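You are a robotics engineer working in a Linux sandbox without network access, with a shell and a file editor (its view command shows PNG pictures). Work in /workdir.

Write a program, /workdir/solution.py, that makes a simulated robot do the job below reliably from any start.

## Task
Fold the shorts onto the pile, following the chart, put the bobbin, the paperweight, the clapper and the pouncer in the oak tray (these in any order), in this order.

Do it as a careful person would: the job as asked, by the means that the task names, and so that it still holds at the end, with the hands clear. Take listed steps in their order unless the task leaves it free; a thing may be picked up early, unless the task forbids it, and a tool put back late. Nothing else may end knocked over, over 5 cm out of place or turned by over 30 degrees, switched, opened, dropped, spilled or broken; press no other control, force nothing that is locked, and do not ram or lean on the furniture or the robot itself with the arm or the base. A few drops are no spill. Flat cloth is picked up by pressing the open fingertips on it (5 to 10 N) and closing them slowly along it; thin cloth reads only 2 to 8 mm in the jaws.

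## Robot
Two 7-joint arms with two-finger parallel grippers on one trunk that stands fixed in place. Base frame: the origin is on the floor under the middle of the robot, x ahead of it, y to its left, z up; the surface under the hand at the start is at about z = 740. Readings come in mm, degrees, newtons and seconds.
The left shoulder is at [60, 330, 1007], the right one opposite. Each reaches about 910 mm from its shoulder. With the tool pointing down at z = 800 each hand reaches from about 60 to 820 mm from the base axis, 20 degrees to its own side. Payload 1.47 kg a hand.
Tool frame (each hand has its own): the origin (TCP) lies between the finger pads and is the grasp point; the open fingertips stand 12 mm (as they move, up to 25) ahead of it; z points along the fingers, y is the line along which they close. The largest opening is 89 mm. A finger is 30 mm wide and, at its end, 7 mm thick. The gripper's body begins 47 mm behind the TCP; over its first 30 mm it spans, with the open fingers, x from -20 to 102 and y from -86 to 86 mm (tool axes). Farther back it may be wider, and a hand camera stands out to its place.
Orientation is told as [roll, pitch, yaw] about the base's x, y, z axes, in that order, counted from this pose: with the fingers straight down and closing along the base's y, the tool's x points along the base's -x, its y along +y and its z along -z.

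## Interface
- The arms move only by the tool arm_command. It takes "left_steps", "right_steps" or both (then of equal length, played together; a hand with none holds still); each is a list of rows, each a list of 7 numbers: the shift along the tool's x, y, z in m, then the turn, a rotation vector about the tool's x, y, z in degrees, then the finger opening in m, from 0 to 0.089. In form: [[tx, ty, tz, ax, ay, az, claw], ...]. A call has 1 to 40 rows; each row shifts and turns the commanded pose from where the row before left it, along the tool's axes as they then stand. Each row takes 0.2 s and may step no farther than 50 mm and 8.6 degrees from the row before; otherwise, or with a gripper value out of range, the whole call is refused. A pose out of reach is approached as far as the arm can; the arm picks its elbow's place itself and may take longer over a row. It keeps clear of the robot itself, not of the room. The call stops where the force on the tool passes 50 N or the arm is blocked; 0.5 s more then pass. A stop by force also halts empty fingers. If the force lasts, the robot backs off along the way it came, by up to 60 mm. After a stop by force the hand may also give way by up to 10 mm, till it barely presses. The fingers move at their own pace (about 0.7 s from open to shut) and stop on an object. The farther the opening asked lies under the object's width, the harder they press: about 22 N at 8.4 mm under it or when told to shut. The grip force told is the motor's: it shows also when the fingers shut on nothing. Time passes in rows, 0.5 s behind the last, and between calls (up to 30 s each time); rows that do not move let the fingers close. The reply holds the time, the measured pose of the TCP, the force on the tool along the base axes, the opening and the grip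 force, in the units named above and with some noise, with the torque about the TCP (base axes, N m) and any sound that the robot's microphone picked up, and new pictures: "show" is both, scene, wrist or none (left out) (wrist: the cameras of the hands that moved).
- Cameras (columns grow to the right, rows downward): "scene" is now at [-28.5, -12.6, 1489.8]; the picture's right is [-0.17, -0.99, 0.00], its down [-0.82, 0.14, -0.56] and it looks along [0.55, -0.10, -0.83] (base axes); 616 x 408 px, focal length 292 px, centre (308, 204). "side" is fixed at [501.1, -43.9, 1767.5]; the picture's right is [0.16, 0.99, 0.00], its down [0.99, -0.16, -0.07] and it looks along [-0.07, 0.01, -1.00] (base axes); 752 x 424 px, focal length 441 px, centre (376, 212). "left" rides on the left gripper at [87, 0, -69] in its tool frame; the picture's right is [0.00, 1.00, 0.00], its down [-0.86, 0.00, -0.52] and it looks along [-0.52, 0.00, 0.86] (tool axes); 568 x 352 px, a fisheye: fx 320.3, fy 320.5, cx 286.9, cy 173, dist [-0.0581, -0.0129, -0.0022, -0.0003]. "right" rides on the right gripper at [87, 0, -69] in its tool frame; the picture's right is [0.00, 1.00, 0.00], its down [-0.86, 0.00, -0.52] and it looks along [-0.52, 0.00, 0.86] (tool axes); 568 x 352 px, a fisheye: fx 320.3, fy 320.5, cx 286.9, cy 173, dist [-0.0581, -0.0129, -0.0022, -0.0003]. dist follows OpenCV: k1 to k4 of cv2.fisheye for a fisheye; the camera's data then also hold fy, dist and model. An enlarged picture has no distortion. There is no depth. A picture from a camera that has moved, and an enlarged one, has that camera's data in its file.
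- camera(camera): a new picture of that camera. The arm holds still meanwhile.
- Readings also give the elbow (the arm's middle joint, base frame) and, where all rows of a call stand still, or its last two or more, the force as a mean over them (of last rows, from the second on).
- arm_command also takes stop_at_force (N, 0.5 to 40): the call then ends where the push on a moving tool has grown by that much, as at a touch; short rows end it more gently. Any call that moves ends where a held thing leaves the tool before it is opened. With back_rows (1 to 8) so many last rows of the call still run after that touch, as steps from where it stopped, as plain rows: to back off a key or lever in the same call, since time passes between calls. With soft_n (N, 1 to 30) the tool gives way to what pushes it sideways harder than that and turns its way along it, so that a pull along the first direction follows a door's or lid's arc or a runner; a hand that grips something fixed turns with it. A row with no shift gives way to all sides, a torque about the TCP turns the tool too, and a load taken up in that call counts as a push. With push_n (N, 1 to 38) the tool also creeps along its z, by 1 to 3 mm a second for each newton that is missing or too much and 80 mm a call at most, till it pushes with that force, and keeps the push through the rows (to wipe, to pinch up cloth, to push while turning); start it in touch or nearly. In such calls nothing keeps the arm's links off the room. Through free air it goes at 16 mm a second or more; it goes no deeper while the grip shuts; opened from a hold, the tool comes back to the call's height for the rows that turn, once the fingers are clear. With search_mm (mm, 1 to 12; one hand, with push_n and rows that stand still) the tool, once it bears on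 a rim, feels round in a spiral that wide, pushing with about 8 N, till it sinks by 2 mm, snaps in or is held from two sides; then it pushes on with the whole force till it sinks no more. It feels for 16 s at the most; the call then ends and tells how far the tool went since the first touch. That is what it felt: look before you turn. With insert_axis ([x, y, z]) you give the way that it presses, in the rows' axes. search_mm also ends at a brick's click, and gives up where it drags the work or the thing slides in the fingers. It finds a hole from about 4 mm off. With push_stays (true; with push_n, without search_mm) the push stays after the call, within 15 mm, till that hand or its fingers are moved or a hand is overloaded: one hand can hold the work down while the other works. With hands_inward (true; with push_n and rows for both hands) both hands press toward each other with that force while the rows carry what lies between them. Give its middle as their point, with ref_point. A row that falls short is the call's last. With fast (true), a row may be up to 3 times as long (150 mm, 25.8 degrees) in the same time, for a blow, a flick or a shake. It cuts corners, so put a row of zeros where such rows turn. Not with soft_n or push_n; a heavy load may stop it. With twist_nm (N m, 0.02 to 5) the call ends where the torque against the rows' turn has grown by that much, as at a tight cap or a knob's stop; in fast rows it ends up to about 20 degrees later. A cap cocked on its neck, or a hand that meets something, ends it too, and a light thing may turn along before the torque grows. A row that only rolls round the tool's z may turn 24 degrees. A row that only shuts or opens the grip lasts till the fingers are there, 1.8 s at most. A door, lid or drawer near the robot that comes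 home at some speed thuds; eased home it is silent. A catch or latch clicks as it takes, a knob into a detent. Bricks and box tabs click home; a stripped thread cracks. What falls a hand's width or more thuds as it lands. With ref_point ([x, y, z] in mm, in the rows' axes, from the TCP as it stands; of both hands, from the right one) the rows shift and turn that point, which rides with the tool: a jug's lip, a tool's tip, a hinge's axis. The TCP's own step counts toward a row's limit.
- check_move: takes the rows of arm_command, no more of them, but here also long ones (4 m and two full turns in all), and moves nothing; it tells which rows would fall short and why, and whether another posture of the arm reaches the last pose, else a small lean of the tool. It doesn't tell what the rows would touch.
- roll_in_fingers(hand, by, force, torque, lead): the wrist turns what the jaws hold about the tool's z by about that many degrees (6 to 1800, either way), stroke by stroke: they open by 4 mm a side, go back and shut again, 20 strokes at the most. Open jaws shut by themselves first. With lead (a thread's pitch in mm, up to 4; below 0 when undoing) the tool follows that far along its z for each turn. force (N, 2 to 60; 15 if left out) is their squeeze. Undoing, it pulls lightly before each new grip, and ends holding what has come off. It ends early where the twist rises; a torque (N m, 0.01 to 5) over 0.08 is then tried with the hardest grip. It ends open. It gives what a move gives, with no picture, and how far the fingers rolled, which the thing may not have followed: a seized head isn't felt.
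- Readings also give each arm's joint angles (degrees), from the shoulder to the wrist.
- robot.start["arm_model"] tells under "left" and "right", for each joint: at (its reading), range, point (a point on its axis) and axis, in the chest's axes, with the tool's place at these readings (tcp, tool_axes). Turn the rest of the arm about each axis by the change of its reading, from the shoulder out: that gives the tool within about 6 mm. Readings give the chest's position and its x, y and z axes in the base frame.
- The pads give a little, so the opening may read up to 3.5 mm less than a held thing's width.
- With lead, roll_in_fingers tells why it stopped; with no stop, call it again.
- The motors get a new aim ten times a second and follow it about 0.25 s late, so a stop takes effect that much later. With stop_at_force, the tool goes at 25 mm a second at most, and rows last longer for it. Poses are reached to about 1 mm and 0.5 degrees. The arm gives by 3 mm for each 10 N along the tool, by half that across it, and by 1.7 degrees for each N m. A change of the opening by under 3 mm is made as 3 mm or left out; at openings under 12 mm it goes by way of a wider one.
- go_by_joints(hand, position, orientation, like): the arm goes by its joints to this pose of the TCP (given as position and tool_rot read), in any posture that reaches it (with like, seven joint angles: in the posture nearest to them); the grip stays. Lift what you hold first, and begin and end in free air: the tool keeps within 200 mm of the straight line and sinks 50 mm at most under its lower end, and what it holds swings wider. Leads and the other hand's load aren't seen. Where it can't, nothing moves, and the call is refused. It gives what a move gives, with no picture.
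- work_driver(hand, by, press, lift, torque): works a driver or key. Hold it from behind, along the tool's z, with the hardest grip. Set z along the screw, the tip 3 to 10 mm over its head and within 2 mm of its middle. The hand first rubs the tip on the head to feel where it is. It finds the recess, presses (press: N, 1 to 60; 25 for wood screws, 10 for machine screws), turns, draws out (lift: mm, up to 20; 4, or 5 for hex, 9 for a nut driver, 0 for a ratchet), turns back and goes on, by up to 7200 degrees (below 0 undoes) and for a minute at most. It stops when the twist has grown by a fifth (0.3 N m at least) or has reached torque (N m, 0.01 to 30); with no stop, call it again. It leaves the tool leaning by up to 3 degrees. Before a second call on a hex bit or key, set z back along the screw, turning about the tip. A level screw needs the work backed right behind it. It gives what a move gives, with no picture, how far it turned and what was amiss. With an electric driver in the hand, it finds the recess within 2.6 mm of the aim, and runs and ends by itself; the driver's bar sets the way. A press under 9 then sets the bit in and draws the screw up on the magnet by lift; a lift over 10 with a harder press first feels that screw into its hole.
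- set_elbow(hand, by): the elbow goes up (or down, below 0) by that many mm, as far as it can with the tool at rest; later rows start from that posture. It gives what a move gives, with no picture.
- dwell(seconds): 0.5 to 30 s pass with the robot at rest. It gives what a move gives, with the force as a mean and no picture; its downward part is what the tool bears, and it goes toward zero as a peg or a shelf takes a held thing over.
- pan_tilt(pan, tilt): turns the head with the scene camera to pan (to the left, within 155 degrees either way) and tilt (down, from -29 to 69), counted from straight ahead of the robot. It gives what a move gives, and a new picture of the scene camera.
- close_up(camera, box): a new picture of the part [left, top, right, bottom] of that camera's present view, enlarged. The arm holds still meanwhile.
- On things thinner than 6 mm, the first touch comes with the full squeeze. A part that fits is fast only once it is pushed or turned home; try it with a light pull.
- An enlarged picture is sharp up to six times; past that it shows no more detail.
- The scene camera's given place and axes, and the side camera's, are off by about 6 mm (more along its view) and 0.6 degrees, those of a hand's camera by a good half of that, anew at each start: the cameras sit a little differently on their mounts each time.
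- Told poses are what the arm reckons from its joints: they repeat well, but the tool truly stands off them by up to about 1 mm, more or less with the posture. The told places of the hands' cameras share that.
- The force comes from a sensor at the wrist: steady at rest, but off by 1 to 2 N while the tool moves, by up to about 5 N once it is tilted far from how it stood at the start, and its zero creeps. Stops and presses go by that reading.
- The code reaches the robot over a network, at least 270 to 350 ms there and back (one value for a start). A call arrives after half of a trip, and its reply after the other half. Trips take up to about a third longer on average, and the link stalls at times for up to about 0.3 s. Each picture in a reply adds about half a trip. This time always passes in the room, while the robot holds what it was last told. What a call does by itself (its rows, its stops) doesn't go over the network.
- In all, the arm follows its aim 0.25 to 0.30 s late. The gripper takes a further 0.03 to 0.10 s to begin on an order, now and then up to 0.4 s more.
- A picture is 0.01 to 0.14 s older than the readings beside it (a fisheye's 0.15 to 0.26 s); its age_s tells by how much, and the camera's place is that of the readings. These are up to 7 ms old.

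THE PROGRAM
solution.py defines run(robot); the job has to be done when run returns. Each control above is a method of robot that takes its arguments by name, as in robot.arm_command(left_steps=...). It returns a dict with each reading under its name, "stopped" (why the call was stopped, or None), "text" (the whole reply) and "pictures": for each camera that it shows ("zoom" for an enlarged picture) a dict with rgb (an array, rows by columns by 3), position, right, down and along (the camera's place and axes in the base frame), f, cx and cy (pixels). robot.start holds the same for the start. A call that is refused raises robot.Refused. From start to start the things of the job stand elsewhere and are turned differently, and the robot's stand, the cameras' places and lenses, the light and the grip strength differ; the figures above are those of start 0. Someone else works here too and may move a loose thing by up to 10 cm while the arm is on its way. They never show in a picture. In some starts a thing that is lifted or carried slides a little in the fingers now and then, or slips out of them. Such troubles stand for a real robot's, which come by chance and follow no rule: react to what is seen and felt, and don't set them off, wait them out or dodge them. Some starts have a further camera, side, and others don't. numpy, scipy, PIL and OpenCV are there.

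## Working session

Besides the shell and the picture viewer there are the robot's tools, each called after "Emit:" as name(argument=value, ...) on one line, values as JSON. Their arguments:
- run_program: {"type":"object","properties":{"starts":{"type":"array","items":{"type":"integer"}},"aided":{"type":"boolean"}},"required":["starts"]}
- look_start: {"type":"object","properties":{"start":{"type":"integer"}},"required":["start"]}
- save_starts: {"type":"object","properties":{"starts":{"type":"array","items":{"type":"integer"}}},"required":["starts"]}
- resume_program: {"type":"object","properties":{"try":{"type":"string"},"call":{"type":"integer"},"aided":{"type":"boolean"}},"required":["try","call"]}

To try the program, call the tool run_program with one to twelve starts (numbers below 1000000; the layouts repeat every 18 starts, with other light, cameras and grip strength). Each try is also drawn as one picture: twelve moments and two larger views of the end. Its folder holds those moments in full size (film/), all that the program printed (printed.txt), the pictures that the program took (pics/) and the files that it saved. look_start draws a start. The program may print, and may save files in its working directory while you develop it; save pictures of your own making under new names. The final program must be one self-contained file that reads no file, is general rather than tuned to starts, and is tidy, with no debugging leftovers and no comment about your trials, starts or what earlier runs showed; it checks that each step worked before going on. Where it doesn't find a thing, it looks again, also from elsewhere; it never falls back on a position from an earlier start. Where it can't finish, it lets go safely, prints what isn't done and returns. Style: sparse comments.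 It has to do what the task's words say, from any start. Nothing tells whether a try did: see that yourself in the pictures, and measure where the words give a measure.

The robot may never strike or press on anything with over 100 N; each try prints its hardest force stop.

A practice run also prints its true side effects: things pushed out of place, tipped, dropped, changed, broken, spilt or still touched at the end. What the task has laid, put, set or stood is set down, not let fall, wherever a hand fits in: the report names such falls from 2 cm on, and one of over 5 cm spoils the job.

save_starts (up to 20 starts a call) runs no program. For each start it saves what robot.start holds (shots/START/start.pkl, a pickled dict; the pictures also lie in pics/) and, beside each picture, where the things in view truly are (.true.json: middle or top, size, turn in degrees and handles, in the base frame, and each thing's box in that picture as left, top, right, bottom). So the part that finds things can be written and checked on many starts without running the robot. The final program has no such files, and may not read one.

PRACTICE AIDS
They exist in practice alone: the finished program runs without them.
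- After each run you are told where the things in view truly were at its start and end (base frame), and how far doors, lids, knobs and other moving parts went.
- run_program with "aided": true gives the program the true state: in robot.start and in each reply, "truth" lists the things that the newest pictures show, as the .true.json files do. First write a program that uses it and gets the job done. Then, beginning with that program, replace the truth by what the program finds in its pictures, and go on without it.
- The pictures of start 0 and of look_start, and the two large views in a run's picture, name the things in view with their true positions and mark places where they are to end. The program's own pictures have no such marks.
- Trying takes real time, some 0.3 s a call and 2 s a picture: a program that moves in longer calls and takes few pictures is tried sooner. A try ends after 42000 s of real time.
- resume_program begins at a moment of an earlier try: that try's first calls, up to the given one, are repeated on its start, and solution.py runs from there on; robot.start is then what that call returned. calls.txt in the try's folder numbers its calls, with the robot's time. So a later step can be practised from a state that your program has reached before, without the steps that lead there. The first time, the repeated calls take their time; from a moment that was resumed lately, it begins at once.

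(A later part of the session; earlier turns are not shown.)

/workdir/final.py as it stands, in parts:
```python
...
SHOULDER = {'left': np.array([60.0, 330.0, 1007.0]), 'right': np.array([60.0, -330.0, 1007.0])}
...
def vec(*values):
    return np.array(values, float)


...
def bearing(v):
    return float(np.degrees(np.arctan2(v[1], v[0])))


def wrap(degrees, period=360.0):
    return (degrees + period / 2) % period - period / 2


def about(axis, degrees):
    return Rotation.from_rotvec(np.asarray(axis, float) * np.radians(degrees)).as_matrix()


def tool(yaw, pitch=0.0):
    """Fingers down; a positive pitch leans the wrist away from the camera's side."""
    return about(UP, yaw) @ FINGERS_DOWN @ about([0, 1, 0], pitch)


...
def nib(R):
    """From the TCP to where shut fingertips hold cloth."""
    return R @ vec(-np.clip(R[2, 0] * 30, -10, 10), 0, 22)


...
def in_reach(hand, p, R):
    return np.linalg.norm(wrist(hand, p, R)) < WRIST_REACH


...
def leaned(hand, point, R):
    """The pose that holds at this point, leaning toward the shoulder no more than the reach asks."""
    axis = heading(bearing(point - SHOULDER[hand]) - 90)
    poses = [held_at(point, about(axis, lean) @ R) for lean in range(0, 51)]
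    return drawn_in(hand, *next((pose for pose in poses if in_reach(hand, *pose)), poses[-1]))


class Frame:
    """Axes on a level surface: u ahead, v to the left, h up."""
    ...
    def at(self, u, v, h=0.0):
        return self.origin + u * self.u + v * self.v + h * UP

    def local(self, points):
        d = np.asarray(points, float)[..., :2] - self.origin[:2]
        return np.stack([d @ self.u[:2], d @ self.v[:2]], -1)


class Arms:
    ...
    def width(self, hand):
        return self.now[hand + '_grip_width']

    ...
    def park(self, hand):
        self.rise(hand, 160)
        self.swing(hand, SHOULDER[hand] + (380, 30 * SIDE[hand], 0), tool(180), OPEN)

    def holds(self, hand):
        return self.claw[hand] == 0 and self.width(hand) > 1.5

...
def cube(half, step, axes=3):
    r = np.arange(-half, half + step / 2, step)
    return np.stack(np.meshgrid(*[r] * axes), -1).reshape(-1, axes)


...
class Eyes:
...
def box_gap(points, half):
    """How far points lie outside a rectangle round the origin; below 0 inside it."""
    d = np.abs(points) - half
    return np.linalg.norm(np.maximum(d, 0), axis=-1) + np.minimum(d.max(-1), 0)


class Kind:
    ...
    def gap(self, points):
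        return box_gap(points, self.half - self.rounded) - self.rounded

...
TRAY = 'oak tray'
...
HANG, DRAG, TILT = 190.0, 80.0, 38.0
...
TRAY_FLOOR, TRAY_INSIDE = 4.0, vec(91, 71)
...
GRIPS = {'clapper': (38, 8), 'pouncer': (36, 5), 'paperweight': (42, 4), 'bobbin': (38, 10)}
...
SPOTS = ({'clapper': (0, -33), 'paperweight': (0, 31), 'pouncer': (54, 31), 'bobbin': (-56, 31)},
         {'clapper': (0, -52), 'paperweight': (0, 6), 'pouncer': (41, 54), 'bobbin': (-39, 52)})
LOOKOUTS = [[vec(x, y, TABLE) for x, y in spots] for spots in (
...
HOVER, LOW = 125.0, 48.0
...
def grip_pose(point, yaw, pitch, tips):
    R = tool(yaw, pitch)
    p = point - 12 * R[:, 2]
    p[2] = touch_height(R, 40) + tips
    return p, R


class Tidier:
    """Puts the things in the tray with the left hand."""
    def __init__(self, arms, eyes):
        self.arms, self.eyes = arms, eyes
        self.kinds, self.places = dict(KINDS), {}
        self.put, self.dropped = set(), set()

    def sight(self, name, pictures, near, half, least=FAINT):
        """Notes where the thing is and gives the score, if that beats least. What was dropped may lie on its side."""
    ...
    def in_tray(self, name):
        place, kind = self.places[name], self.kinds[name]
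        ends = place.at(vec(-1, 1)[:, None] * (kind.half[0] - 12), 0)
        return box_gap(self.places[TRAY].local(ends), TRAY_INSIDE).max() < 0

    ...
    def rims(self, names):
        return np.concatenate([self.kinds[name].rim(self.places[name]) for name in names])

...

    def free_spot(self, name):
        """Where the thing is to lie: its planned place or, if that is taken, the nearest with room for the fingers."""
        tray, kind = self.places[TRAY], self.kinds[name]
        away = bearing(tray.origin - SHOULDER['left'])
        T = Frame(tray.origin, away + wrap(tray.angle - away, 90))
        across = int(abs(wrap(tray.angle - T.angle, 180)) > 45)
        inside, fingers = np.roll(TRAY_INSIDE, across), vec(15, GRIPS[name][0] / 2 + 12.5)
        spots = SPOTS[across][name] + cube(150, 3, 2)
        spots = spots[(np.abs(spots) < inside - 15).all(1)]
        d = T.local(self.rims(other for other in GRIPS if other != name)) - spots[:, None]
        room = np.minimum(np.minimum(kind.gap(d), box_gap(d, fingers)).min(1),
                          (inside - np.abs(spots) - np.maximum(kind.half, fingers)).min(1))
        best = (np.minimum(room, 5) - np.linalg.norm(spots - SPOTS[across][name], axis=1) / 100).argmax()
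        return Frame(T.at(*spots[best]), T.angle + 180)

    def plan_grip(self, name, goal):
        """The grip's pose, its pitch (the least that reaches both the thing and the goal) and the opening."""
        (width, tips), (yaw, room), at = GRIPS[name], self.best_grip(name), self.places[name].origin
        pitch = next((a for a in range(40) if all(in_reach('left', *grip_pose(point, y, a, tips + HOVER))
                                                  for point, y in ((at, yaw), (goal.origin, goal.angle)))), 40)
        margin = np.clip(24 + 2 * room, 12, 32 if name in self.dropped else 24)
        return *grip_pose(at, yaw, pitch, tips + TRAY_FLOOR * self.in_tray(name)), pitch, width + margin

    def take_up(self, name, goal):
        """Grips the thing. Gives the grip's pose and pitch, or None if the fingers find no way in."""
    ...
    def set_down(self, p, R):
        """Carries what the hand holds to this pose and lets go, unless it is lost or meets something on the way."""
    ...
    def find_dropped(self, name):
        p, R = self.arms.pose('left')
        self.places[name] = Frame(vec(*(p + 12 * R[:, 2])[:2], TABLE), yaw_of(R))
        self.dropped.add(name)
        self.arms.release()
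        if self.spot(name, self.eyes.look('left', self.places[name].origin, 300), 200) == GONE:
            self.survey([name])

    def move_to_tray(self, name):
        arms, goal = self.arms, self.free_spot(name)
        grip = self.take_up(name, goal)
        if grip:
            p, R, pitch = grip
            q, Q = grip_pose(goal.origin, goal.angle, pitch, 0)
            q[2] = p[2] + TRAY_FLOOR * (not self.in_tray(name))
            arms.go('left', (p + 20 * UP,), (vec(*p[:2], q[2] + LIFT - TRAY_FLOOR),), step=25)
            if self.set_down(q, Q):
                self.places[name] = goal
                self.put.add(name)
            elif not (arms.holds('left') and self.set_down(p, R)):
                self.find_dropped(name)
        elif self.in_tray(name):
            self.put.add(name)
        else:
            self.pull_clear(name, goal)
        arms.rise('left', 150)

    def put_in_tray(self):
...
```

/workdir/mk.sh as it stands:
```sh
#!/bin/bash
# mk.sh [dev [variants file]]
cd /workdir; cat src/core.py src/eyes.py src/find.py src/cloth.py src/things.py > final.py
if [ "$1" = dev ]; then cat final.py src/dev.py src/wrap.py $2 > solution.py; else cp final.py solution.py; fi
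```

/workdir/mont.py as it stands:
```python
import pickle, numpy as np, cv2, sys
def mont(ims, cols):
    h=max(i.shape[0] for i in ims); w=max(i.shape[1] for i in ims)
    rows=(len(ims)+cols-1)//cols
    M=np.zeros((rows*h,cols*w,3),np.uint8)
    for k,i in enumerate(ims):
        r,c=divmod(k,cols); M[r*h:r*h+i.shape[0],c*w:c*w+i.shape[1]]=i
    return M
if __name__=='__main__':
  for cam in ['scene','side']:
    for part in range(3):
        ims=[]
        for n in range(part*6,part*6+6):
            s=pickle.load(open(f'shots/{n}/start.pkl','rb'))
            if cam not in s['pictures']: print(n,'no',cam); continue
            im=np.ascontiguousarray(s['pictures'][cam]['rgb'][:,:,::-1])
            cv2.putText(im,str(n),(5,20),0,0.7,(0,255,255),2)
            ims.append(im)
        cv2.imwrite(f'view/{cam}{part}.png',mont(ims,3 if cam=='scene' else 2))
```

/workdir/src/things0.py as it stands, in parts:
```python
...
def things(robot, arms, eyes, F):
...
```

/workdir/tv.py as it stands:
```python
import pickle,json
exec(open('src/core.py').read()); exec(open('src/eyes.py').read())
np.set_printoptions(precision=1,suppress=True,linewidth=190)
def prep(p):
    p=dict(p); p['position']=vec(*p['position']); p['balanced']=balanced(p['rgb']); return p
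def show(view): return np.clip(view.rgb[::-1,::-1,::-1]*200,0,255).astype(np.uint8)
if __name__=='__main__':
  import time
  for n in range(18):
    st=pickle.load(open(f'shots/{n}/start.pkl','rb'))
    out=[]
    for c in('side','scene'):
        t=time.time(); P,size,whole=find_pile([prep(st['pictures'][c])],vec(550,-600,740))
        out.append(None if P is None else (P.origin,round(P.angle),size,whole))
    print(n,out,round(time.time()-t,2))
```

```bash
cd /workdir; cat seq2.py ufold.py; python3 seq2.py 035; cp view/s.png view/a.png; python3 ufold.py 035
```

```text
import sys
exec(open('ufin.py').read().split('ims=[]')[0])
ims=[]
for d in sorted(glob.glob(f'runs/{run}_start*')):
    n=int(d.split('start')[-1]); fs=sorted(glob.glob(d+'/pics/*_right.json'))[1:]
    T=pile_truth(n%18); U=Frame(vec(*T['centre'][:2],740),T['yaw']+90)
    P=[load(f) for f in fs]; errs=[e for e,c in (mount_error(*q) for q in P[:3]) if c>0.35]
    groups=[]; last=-9
    for f,(p,_,R) in zip(fs,P):
        k=int(os.path.basename(f)[:3]); p['position']+=R@np.median(errs,0)
        if k-last>3: groups.append([])
        groups[-1].append(p); last=k
    far=lambda p:np.linalg.norm(p['position'][:2]-U.origin[:2])>220
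    gi=max(i for i,g in enumerate(groups) if far(g[0]))
    F=grey_pile([p for p in groups[gi] if not far(p)],U.origin)[0]
    out=[]
    for g in groups[gi+1:]:
        e=blue_outline(g,U,38)[0]; out.append(f"u{e[:,0].min()+110:+.0f},{e[:,0].max()-110:+.0f} v{e[:,1].min()+121:+.0f},{e[:,1].max()-121:+.0f} sw{swing_of_waist(e):+.0f}")
    print(n,n%18,'pile err',U.local(F.origin).round(),round(F.angle-U.angle,1),' | '.join(out))
import sys
exec(open('ufin.py').read().split('ims=[]')[0])
ims=[]
for n in sys.argv[2:] or sorted((d.split('start')[-1] for d in glob.glob(f'runs/{run}_start*')),key=int):
    d=f'runs/{run}_start{n}'; fs=sorted(glob.glob(d+'/pics/*_right.json'))[1:]
    errs=[e for e,c in (mount_error(*load(f)) for f in fs[:3]) if c>0.35]
    groups=[]; last=-9
    for f in fs:
        k=int(os.path.basename(f)[:3]); p,_,R=load(f); p['position']+=R@np.median(errs,0)
        if k-last>3: groups.append([])
        groups[-1].append(p); last=k
    for g in groups[-4:-2]:
        g=[p for p in g if p['position'][1]>-400]
        if not g: continue
        F=Frame(vec(500,-150,740),0); pts=blue_outline(g,F,10)[0]; c=(pts.min(0)+pts.max(0))/2
        v=TopView(g,Frame(F.at(*c),0),200,10)
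        im=np.clip(v.rgb[::-1,::-1,::-1]**0.75*280,0,255).astype(np.uint8)[:,40:-40].copy()
        cv2.putText(im,f"{n} L{int(n)%18} {np.ptp(pts,axis=0)}",(3,14),0,0.5,(0,0,200),1); ims.append(im)
cv2.imwrite('view/s.png',mont(ims,6))
540 0 pile err [2. 2.] -0.1 u-2,+2 v+9,-1 sw+4 | u-2,+1 v+9,-1 sw+3
541 1 pile err [1. 1.] -0.2 u-19,-7 v-13,-12 sw-28 | u-10,-9 v-13,-6 sw-6 | u-11,-10 v-13,-9 sw-7
544 4 pile err [3. 2.] -0.2 u+1,+6 v+24,-5 sw-11 | u+0,+4 v+20,-8 sw-22
546 6 pile err [-0.  2.] -0.6 u-9,-2 v+1,-3 sw+2 | u-13,-2 v+1,-3 sw+1
548 8 pile err [2. 3.] -0.5 u-6,-14 v+2,-5 sw-3 | u-7,-14 v+2,-7 sw-3
550 10 pile err [1. 2.] -1.5 u-8,-13 v-1,-2 sw-3 | u-9,-14 v-1,-3 sw-2
551 11 pile err [3. 3.] -0.3 u-1,+8 v+12,+1 sw+6 | u-3,+7 v+12,+1 sw+6
552 12 pile err [3. 2.] 0.1 u+1,+6 v+1,-6 sw-5 | u+1,+5 v+2,-5 sw-5
553 13 pile err [0. 3.] -2.5 u+0,+8 v+4,+3 sw+8 | u-2,+8 v+4,+4 sw+9
554 14 pile err [2. 3.] -1.3 u+1,+0 v+4,-2 sw+3 | u+1,+1 v+4,-1 sw+4
556 16 pile err [4. 1.] -0.5 u+0,+9 v+8,-3 sw+2 | u-3,+9 v+8,-3 sw+2
557 17 pile err [2. 7.] -0.5 u+4,+17 v+15,-3 sw-1 | u+4,+16 v+13,-4 sw-1
```

View /workdir/view/s.png

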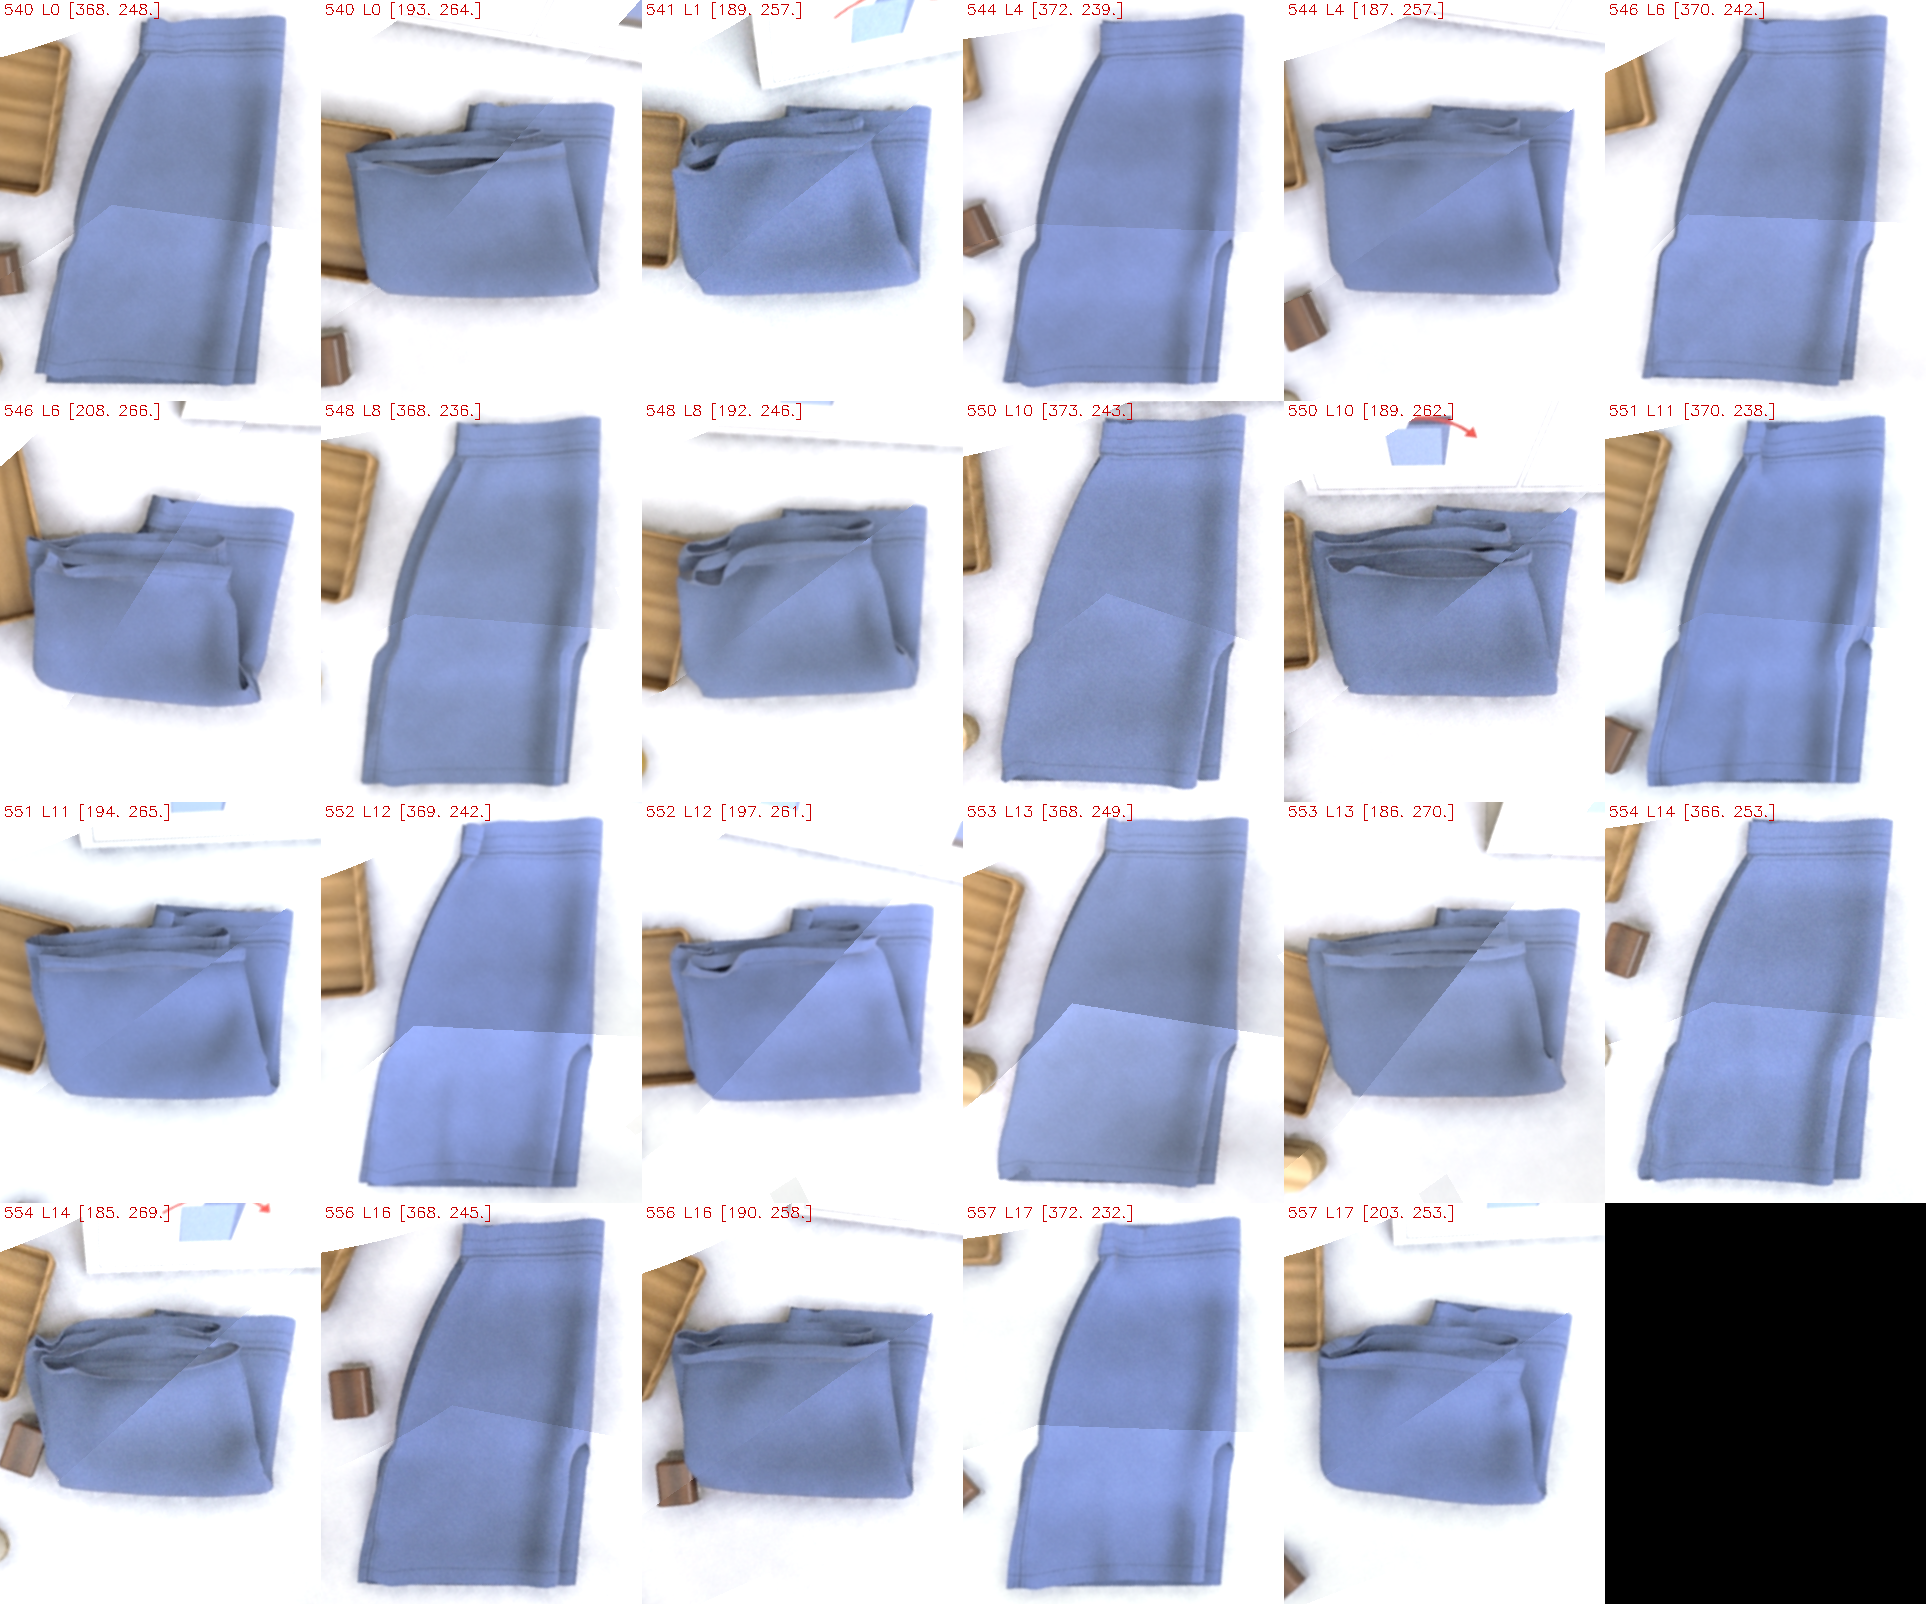

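View /workdir/runs/035_start544/film.png

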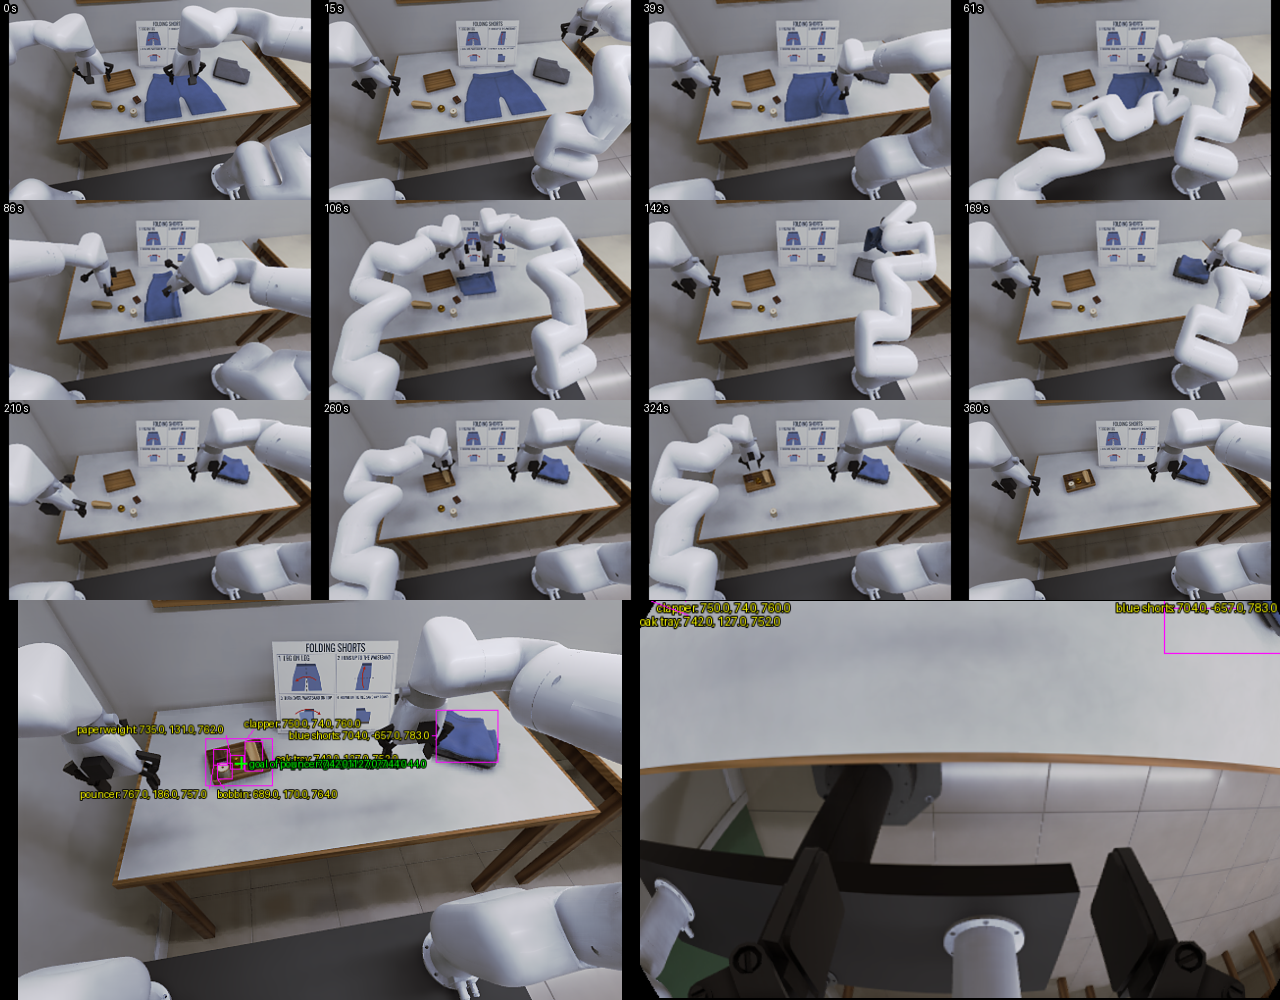

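```bash
cd /workdir; cat seq.py; head -100 runs/035_start544/calls.txt | tr '\n' ';'
```

```text
import sys
sys.argv=['x']+sys.argv[1:]
exec(open('ufin.py').read().split('ims=[]')[0])
ims=[]
for d in sys.argv[1:]:
    n=int(d.split('start')[-1]); fs=sorted(glob.glob('runs/'+d+'/pics/*_right.json'))
    T=pile_truth(n%18); U=Frame(vec(*T['centre'][:2],740),T['yaw']+90)
    P=[load(f) for f in fs]; errs=[e for e,c in (mount_error(*q) for q in P[1:4]) if c>0.35]
    groups=[]; last=-9
    for f,(p,_,R) in list(zip(fs,P))[1:]:
        k=int(os.path.basename(f)[:3]); p['position']+=R@np.median(errs,0)
        if k-last>3: groups.append([])
        groups[-1].append(p); last=k
    for g in groups[-4:]:
        v=TopView(g,U,160,42); im=np.clip(v.rgb[::-1,::-1,::-1]**0.9*330,0,255).astype(np.uint8).copy()
        cv2.rectangle(im,(160-121,160-110),(160+121,160+110),(0,0,255),1); cv2.putText(im,d,(3,14),0,0.5,(0,0,200),1); ims.append(im)
cv2.imwrite('view/s.png',mont(ims,min(4,len(ims))))
1 1.0 s arm_command;2 4.9 s go_by_joints;3 5.2 s camera;4 9.5 s go_by_joints;5 9.8 s camera;6 12.6 s go_by_joints;7 12.8 s camera;8 14.9 s camera;9 18.3 s go_by_joints;10 18.6 s camera;11 21.9 s go_by_joints;12 22.2 s camera;13 25.2 s go_by_joints;14 25.5 s camera;15 28.3 s arm_command;16 31.7 s go_by_joints;17 33.5 s arm_command;18 34.8 s arm_command;19 37.7 s arm_command;20 39.2 s arm_command;21 42.0 s go_by_joints;22 42.4 s camera;23 44.5 s go_by_joints;24 44.8 s camera;25 48.3 s go_by_joints;26 48.6 s camera;27 54.6 s go_by_joints;28 57.2 s go_by_joints;29 58.8 s arm_command;30 61.5 s arm_command;31 64.1 s arm_command;32 68.8 s arm_command;33 70.8 s arm_command;34 72.5 s arm_command;35 74.5 s go_by_joints;36 76.8 s arm_command;37 80.3 s go_by_joints;38 80.6 s camera;39 82.5 s go_by_joints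;40 82.8 s camera;41 85.7 s arm_command;42 87.9 s go_by_joints;43 89.4 s arm_command;44 92.5 s go_by_joints;45 95.4 s arm_command;46 98.5 s arm_command;47 102.4 s arm_command;48 105.7 s arm_command;49 106.8 s arm_command;50 107.8 s arm_command;51 109.3 s arm_command;52 112.6 s go_by_joints;53 114.1 s arm_command;54 117.2 s go_by_joints;55 117.5 s camera;56 120.8 s go_by_joints;57 121.1 s camera;58 124.4 s go_by_joints;59 124.7 s camera;60 127.9 s go_by_joints;61 129.8 s arm_command;62 133.0 s arm_command;63 142.0 s arm_command;64 143.8 s arm_command;65 147.5 s arm_command;66 150.2 s arm_command;67 151.6 s arm_command;68 153.8 s go_by_joints;69 154.1 s camera;70 156.8 s go_by_joints;71 157.1 s camera;72 160.1 s arm_command;73 162.1 s go_by_joints;74 164.2 s arm_command;75 166.7 s arm_command;76 168.9 s arm_command;77 171.4 s arm_command;78 172.4 s arm_command;79 173.7 s arm_command;80 175.0 s go_by_joints;81 176.3 s arm_command;82 179.6 s arm_command;83 180.9 s arm_command;84 182.1 s arm_command;85 185.3 s arm_command;86 187.2 s arm_command;87 189.2 s arm_command;88 192.5 s arm_command;89 194.4 s arm_command;90 196.5 s arm_command;91 197.9 s arm_command;92 199.5 s go_by_joints;93 199.8 s camera;94 202.6 s go_by_joints;95 202.9 s camera;96 205.7 s arm_command;97 208.3 s go_by_joints;98 210.0 s go_by_joints;99 210.4 s camera;100 212.6 s go_by_joints;
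```

```bash
cd /workdir; ls runs/035_start544/pics/*_right.png | tr '\n' ' '; python3 - <<'E'
import glob,cv2,os,numpy as np
from ov import mont
fs=sorted(glob.glob('runs/035_start544/pics/*_right.png'))[-4:]
ims=[np.clip((cv2.imread(f)/255.)**1.0*420,0,255).astype(np.uint8) for f in fs]
for k in ('06_142s','07_169s'):
    im=cv2.imread(f'runs/035_start544/film/{k}.png'); print(im.shape); h,w=im.shape[:2]
    ims.append(cv2.resize(im[:h//2,w//2:],(568,352),interpolation=cv2.INTER_CUBIC))
cv2.imwrite('view/a.png',mont(ims,2))
from final import *
for name,(x,y,a) in {'4':(706,-669,-30),'17':(705,-643,2),'14':(614,-658,7),'0':(497,-600,-10)}.items():
    pile=Frame(vec(x,y,771),a); P=Frame(pile.at(-79,7),a+2)
    print(name)
    for ahead,h,tilt in ((270,235,0),(270,185,0),(225,160,TILT/4),(135,95,.7*TILT),(35,36,TILT),(0,20,TILT)):
        p,R=leaned('right', P.at(ahead, 0, h), about(P.v, -tilt) @ tool(P.angle+90))
        print('  ',pile.local(p+nib(R)).round(),round((p+nib(R))[2]-771),'lean u',round(np.degrees(np.arcsin(R[:,2]@P.u))),'v',round(np.degrees(np.arcsin(R[:,2]@P.v))))
E
```

```text
runs/035_start544/pics/000_right.png runs/035_start544/pics/005_right.png runs/035_start544/pics/008_right.png runs/035_start544/pics/011_right.png runs/035_start544/pics/014_right.png runs/035_start544/pics/016_right.png runs/035_start544/pics/027_right.png runs/035_start544/pics/030_right.png runs/035_start544/pics/032_right.png runs/035_start544/pics/049_right.png runs/035_start544/pics/051_right.png runs/035_start544/pics/071_right.png runs/035_start544/pics/074_right.png runs/035_start544/pics/076_right.png runs/035_start544/pics/089_right.png runs/035_start544/pics/091_right.png runs/035_start544/pics/118_right.png runs/035_start544/pics/120_right.png (400, 640, 3)
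(400, 640, 3)
4
   [141.  14.] 235 lean u 50 v 1
   [146.  14.] 185 lean u 50 v 1
   [146.  15.] 160 lean u 48 v 1
   [56. 12.] 95 lean u 27 v 0
   [-44.   8.] 36 lean u 38 v 0
   [-79.   7.] 20 lean u 38 v 0
17
   [172.  24.] 235 lean u 45 v -18
   [182.  20.] 185 lean u 45 v -18
   [146.  15.] 160 lean u 36 v -11
   [56. 12.] 95 lean u 27 v 0
   [-44.   8.] 36 lean u 38 v 0
   [-79.   7.] 20 lean u 38 v 0
14
   [191.  16.] 235 lean u 26 v -15
   [191.  16.] 185 lean u 23 v -13
   [146.  15.] 160 lean u 17 v -5
   [56. 12.] 95 lean u 27 v 0
   [-44.   8.] 36 lean u 38 v 0
   [-79.   7.] 20 lean u 38 v 0
0
   [191.  16.] 235 lean u 8 v -2
   [191.  16.] 185 lean u 4 v -1
   [146.  15.] 160 lean u 10 v 0
   [56. 12.] 95 lean u 27 v 0
   [-44.   8.] 36 lean u 38 v 0
   [-79.   7.] 20 lean u 38 v 0
```

View /workdir/view/a.png

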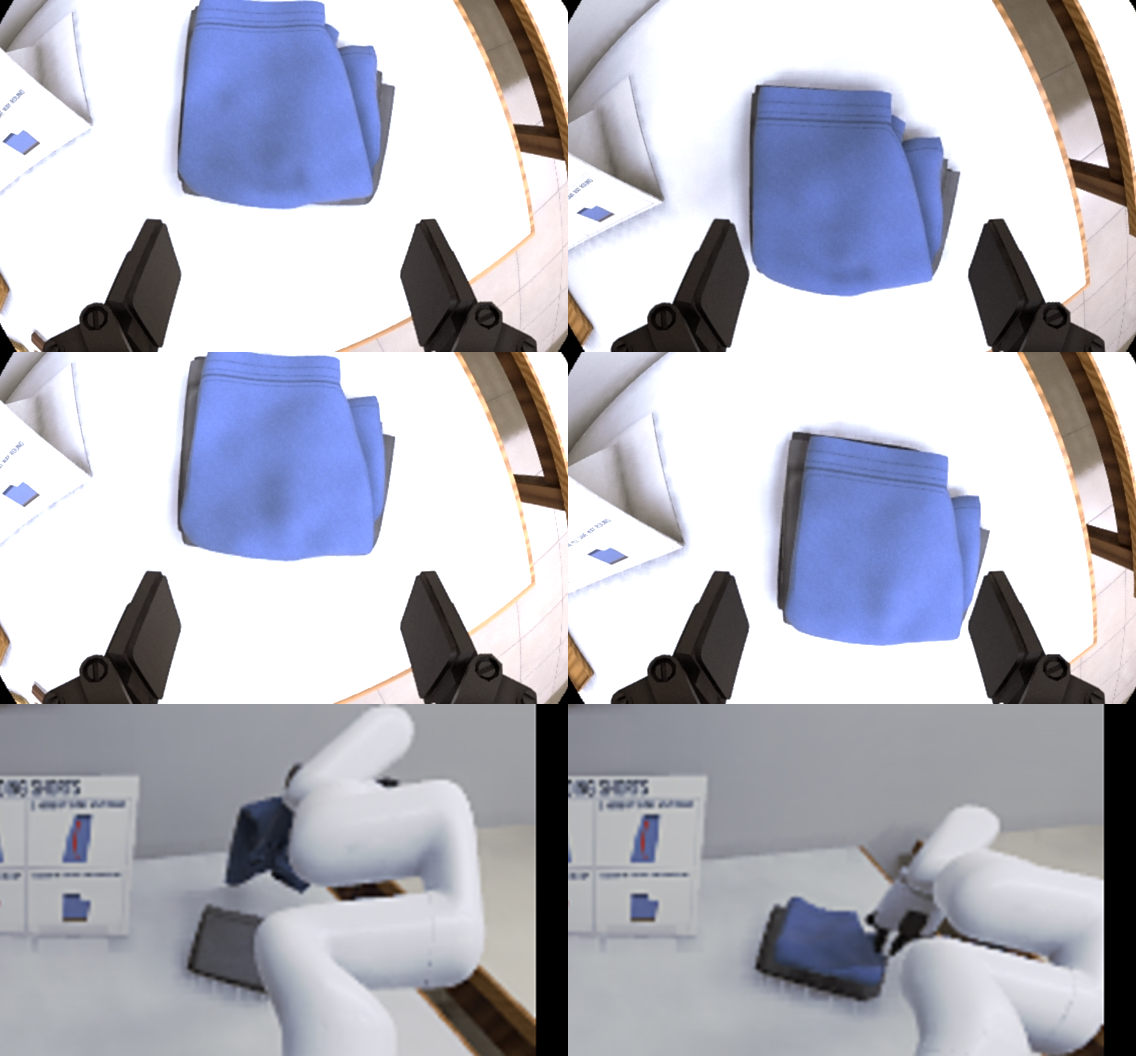

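```bash
cd /workdir; cp final.py final_035.py; python3 - <<'E'
s=open('src/things.py').read()
s=s.replace("""{'clapper': (0, -52), 'paperweight': (0, 6), 'pouncer': (41, 54), 'bobbin': (-39, 52)})""",
"""{'clapper': (0, -55), 'paperweight': (-38, 20), 'pouncer': (32, 0), 'bobbin': (18, 55)})""")
s=s.replace("""        self.put, self.dropped = set(), set()
""","""        self.put, self.dropped = set(), set()
        self.blocked = {name: [] for name in GRIPS}
""")
a=s.index("    def free_spot"); b=s.index("    def plan_grip")
s=s[:a]+'''    def free_spot(self, name):
        """Where the thing is to lie: its planned place or, if that is taken, the nearest with room for the fingers."""
        tray, kind, blocked = self.places[TRAY], self.kinds[name], self.blocked[name]
        away = bearing(tray.origin - SHOULDER['left'])
        T = Frame(tray.origin, away + wrap(tray.angle - away, 90))
        across = int(abs(wrap(tray.angle - T.angle, 180)) > 45)
        inside = np.roll(TRAY_INSIDE, across)
        spots = SPOTS[across][name] + cube(150, 3, 2)
        spots = spots[(np.abs(spots) < inside - 15).all(1)]
        d = T.local(self.rims(other for other in GRIPS if other != name)) - spots[:, None]
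        cost = np.linalg.norm(spots - SPOTS[across][name], axis=1) / 100
        for spot in blocked:
            cost += 10 * (np.linalg.norm(spots - T.local(spot), axis=1) < 12)

        def best(sideways):
            fingers = np.roll(vec(15, GRIPS[name][0] / 2 + 12.5), sideways)
            room = np.minimum(np.minimum(kind.gap(d), box_gap(d, fingers)).min(1),
                              (inside - np.abs(spots) - np.maximum(kind.half, fingers)).min(1))
            merit = np.minimum(room, 5 + 3 * len(blocked)) - cost - 2.5 * sideways
            return merit.max(), Frame(T.at(*spots[merit.argmax()]), T.angle + 180 - 90 * sideways)
        may_turn = kind.round and in_reach('left', *grip_pose(T.at(40, 0), T.angle + 90, 0, HOVER))
        return max(map(best, range(1 + may_turn)), key=lambda choice: choice[0])[1]

'''+s[b:]
s=s.replace("""            elif not (arms.holds('left') and self.set_down(p, R)):
                self.find_dropped(name)
""","""            else:
                if arms.holds('left'):
                    self.blocked[name].append(goal.origin)
                if not (arms.holds('left') and self.set_down(p, R)):
                    self.find_dropped(name)
""")
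open('src/things.py','w').write(s)
E
./mk.sh; cat > src/v4.py <<'E'

def run(robot):
    arms = Arms(robot); eyes = Eyes(arms); t = Tidier(arms, eyes)
    fs=t.free_spot; sd=t.set_down
    def f(n):
        g=fs(n); print(n,'goal',t.places[TRAY].local(g.origin).round(),round(g.angle)); return g
    def s(p,R):
        r=sd(p,R); print('  set',r); return r
    t.free_spot=f; t.set_down=s
    sv=t.survey
    def first(names):
        sv(names); t.survey=sv; t.put = {n for n in GRIPS if t.in_tray(n)}
    t.survey=first
    t.put_in_tray(); arms.park('left')
    print(t.put)
E
cat final.py src/v4.py > solution.py
```

```text
(no output)
```

Emit:
resume_program(try="runs/035_start550", call=195)

```text
start 550: the program ran to its end; ended at 489 s after 72 calls; force stops 0; side effects: none; picture: runs/037_start550/film.png
truly, at the start (base frame, mm): blue shorts middle [434.0, -250.0, 743.0], its own corners (two of the hem, then the upper outer ends) [[253.0, -10.0, 748.0], [253.0, -490.0, 748.0], [617.0, -398.0, 748.0], [616.0, -105.0, 752.0]], the middle of its top edge [617.0, -250.0, 742.0], 100% lying open; bobbin middle [292.0, 184.0, 760.0], turned -69.0 degrees; hem tray top [528.0, 114.0, 744.0], turned -84.0 degrees; paperweight middle [375.0, 146.0, 758.0], turned 171.0 degrees; clapper middle [282.0, 78.0, 756.0], turned 121.0 degrees; pouncer middle [390.0, 65.0, 753.0], turned -93.0 degrees; oak tray middle [528.0, 114.0, 752.0], turned -84.0 degrees; folding chart middle [731.0, -186.0, 873.0], turned -89.0 degrees
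truly, at the end (base frame, mm): blue shorts middle [378.0, -660.0, 781.0], its own corners (two of the hem, then the upper outer ends) [[421.0, -752.0, 772.0], [449.0, -788.0, 776.0], [475.0, -698.0, 772.0], [490.0, -690.0, 788.0]], the middle of its top edge [482.0, -560.0, 773.0], 31% lying open; bobbin middle [557.0, 129.0, 764.0], turned -105.0 degrees; hem tray top [528.0, 114.0, 744.0], turned -84.0 degrees; paperweight middle [489.0, 130.0, 762.0], turned -154.0 degrees; clapper middle [539.0, 79.0, 760.0], turned -173.0 degrees; pouncer middle [560.0, 171.0, 757.0], turned -85.0 degrees; oak tray middle [528.0, 114.0, 752.0], turned -84.0 degrees; folding chart middle [731.0, -186.0, 873.0], turned -89.0 degrees; folded grey shorts middle [400.0, -672.0, 763.0], turned -87.0 degrees; folded grey shorts middle [396.0, -674.0, 747.0], turned -90.0 degrees
paperweight goal [20. 38.] 186
  set True
bobbin goal [31. -3.] 186
  set False
  set False
bobbin goal [ 13. -30.] 96
  set True
{'pouncer', 'paperweight', 'bobbin', 'clapper'}
```

```bash
cd /workdir; sed -n '196,270p' runs/037_start550/calls.txt | tr '\n' ';'; python3 - <<'E'
import glob,cv2,os,numpy as np
from ov import mont
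fs=sorted(glob.glob('runs/037_start550/pics/*_left.png'))
ims=[]
for f in fs[-12:]:
    im=cv2.imread(f); im=cv2.resize(im,None,fx=0.56,fy=0.56,interpolation=cv2.INTER_AREA); cv2.putText(im,os.path.basename(f)[:3],(3,14),0,0.5,(0,0,255),1); ims.append(im)
cv2.imwrite('view/a.png',mont(ims,4))
E
```

```text
196 370.1 s go_by_joints;197 370.4 s camera;198 372.3 s go_by_joints;199 372.6 s camera;200 375.6 s go_by_joints;201 375.9 s camera;202 385.7 s go_by_joints;203 386.0 s camera;204 388.5 s go_by_joints;205 388.8 s camera;206 390.7 s go_by_joints;207 391.0 s camera;208 395.5 s go_by_joints;209 395.8 s camera;210 398.7 s arm_command;211 400.1 s go_by_joints;212 400.4 s camera;213 401.8 s arm_command;214 402.1 s camera;215 403.9 s arm_command;216 406.5 s arm_command;217 408.6 s arm_command;218 410.7 s arm_command;219 412.9 s arm_command;220 414.3 s arm_command;221 417.1 s arm_command;222 418.9 s arm_command;223 420.1 s arm_command;224 421.6 s arm_command;225 423.2 s go_by_joints;226 423.6 s camera;227 425.8 s arm_command;228 427.3 s go_by_joints;229 427.6 s camera;230 429.1 s arm_command;231 429.4 s camera;232 431.1 s arm_command;233 433.7 s arm_command;234 435.7 s arm_command;235 437.1 s arm_command;236 439.9 s arm_command;237 441.3 s arm_command;238 442.7 s arm_command;239 444.4 s arm_command;240 446.7 s arm_command;241 447.9 s arm_command;242 448.9 s arm_command;243 450.5 s arm_command;244 451.7 s go_by_joints;245 452.0 s camera;246 453.4 s arm_command;247 455.1 s go_by_joints;248 455.4 s camera;249 458.0 s arm_command;250 459.4 s go_by_joints;251 459.7 s camera;252 461.3 s arm_command;253 461.6 s camera;254 463.3 s arm_command;255 465.9 s arm_command;256 468.0 s arm_command;257 469.4 s arm_command;258 472.1 s arm_command;259 473.5 s arm_command;260 476.3 s arm_command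;261 478.3 s arm_command;262 479.5 s arm_command;263 480.9 s arm_command;264 483.1 s go_by_joints;265 483.4 s camera;266 486.0 s arm_command;267 488.5 s go_by_joints;
```

View /workdir/view/a.png

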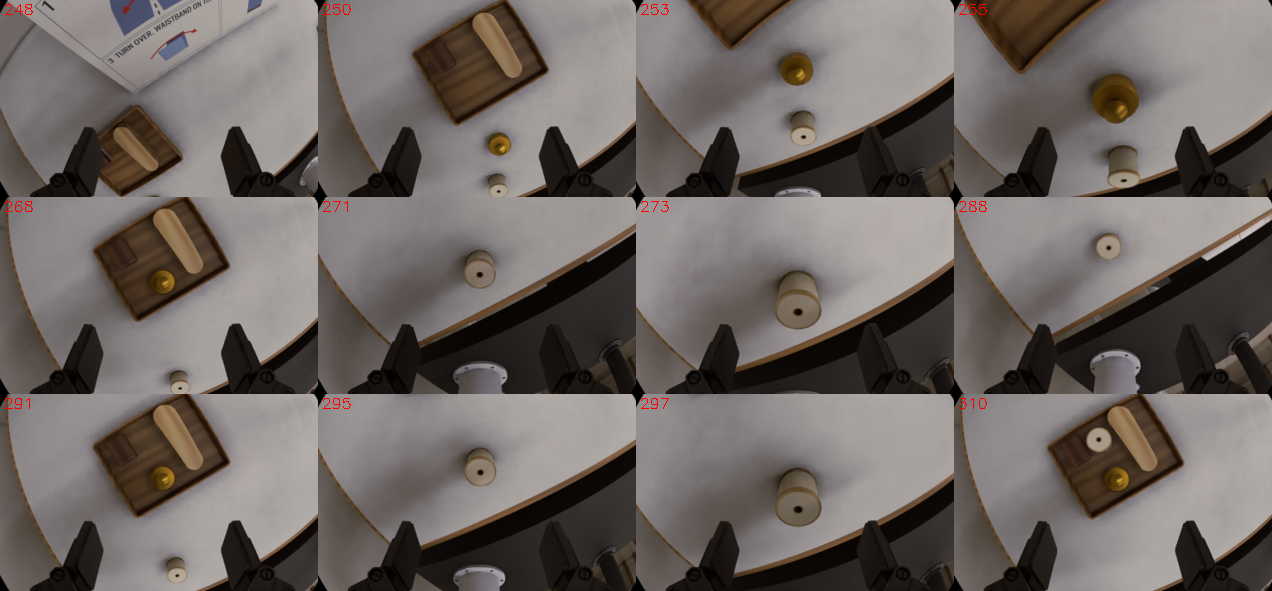

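```bash
cd /workdir; cat > src/v5.py <<'E'

def run(robot):
    arms = Arms(robot); eyes = Eyes(arms); t = Tidier(arms, eyes)
    play = arms.play
    def logged(poses, **o):
        ok = play(poses, **o)
        if 'left' in poses: print(poses['left'][-1][0].round(), o, ok, (arms.now['stopped'] or '')[:70], arms.now['left_position'], arms.now['left_contact_force'][2], arms.width('left'))
        return ok
    arms.play = logged
    t.places={TRAY:Frame(vec(528,114,740),95.5),'clapper':Frame(vec(541,76,740),8.5),'pouncer':Frame(vec(568,175,740),5.5),'paperweight':Frame(vec(489,130,740),0),'bobbin':Frame(vec(292,184,740),0)}
    t.move_to_tray('bobbin')
E
cat final.py src/v5.py > solution.py
```

```text
(no output)
```

Emit:
resume_program(try="runs/037_start550", call=226)

```text
start 550: the program ran to its end; ended at 455 s after 18 calls; force stops 0; side effects: none; picture: runs/038_start550/film.png
truly, at the start (base frame, mm): blue shorts middle [434.0, -250.0, 743.0], its own corners (two of the hem, then the upper outer ends) [[253.0, -10.0, 748.0], [253.0, -490.0, 748.0], [617.0, -398.0, 748.0], [616.0, -105.0, 752.0]], the middle of its top edge [617.0, -250.0, 742.0], 100% lying open; bobbin middle [292.0, 184.0, 760.0], turned -69.0 degrees; hem tray top [528.0, 114.0, 744.0], turned -84.0 degrees; paperweight middle [375.0, 146.0, 758.0], turned 171.0 degrees; clapper middle [282.0, 78.0, 756.0], turned 121.0 degrees; pouncer middle [390.0, 65.0, 753.0], turned -93.0 degrees; oak tray middle [528.0, 114.0, 752.0], turned -84.0 degrees; folding chart middle [731.0, -186.0, 873.0], turned -89.0 degrees
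truly, at the end (base frame, mm): blue shorts middle [378.0, -660.0, 781.0], its own corners (two of the hem, then the upper outer ends) [[421.0, -752.0, 772.0], [449.0, -788.0, 776.0], [475.0, -698.0, 772.0], [490.0, -690.0, 788.0]], the middle of its top edge [482.0, -560.0, 773.0], 31% lying open; bobbin middle [291.0, 183.0, 760.0], turned -68.0 degrees; hem tray top [528.0, 114.0, 744.0], turned -84.0 degrees; paperweight middle [489.0, 130.0, 762.0], turned -154.0 degrees; clapper middle [539.0, 79.0, 760.0], turned -173.0 degrees; pouncer middle [560.0, 171.0, 757.0], turned -85.0 degrees; oak tray middle [528.0, 114.0, 752.0], turned -84.0 degrees; folding chart middle [731.0, -186.0, 873.0], turned -89.0 degrees; folded grey shorts middle [400.0, -672.0, 763.0], turned -87.0 degrees; folded grey shorts middle [396.0, -674.0, 747.0], turned -90.0 degrees
[464. 143. 952.] {} True  [464.2, 143.1, 952.3] -0.3 88.7
[291. 183. 823.] {} True  [291.2, 182.3, 823.7] -0.6 88.7
[291. 183. 821.] {} True  [290.6, 183.9, 820.5] -0.2 61.6
[291. 183. 775.] {'stop_at_force': 8} True  [290.3, 182.5, 775.1] -0.5 61.6
[291. 183. 775.] {} True  [291.9, 183.3, 775.3] -0.1 37.6
[291. 183. 835.] {} True  [290.5, 183.1, 835.8] -0.5 37.6
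[528. 145. 823.] {} True  [527.7, 144.9, 823.8] -0.7 37.6
[528. 145. 809.] {'stop_at_force': 6} True  [527.9, 145.0, 809.3] -0.4 37.6
[528. 145. 768.] {'stop_at_force': 4} False stopped in row 4 (left hand): the force on the tool changed by as much [528.7, 144.9, 805.1] 0.1 37.6
[528. 145. 839.] {} True  [527.4, 145.6, 837.8] -0.3 37.6
[291. 183. 819.] {} True  [292.3, 182.3, 820.0] -0.5 37.6
[291. 183. 805.] {'stop_at_force': 6} True  [289.4, 183.8, 804.1] -0.2 37.6
[291. 183. 764.] {'stop_at_force': 4} False stopped in row 9 (left hand): the force on the tool changed by as much [291.0, 183.6, 775.1] 0.1 37.6
[291. 184. 835.] {} True  [291.2, 182.8, 835.1] -0.3 48.5
[291. 183. 890.] {} True  [291.2, 183.1, 890.2] 0.0 48.5
```

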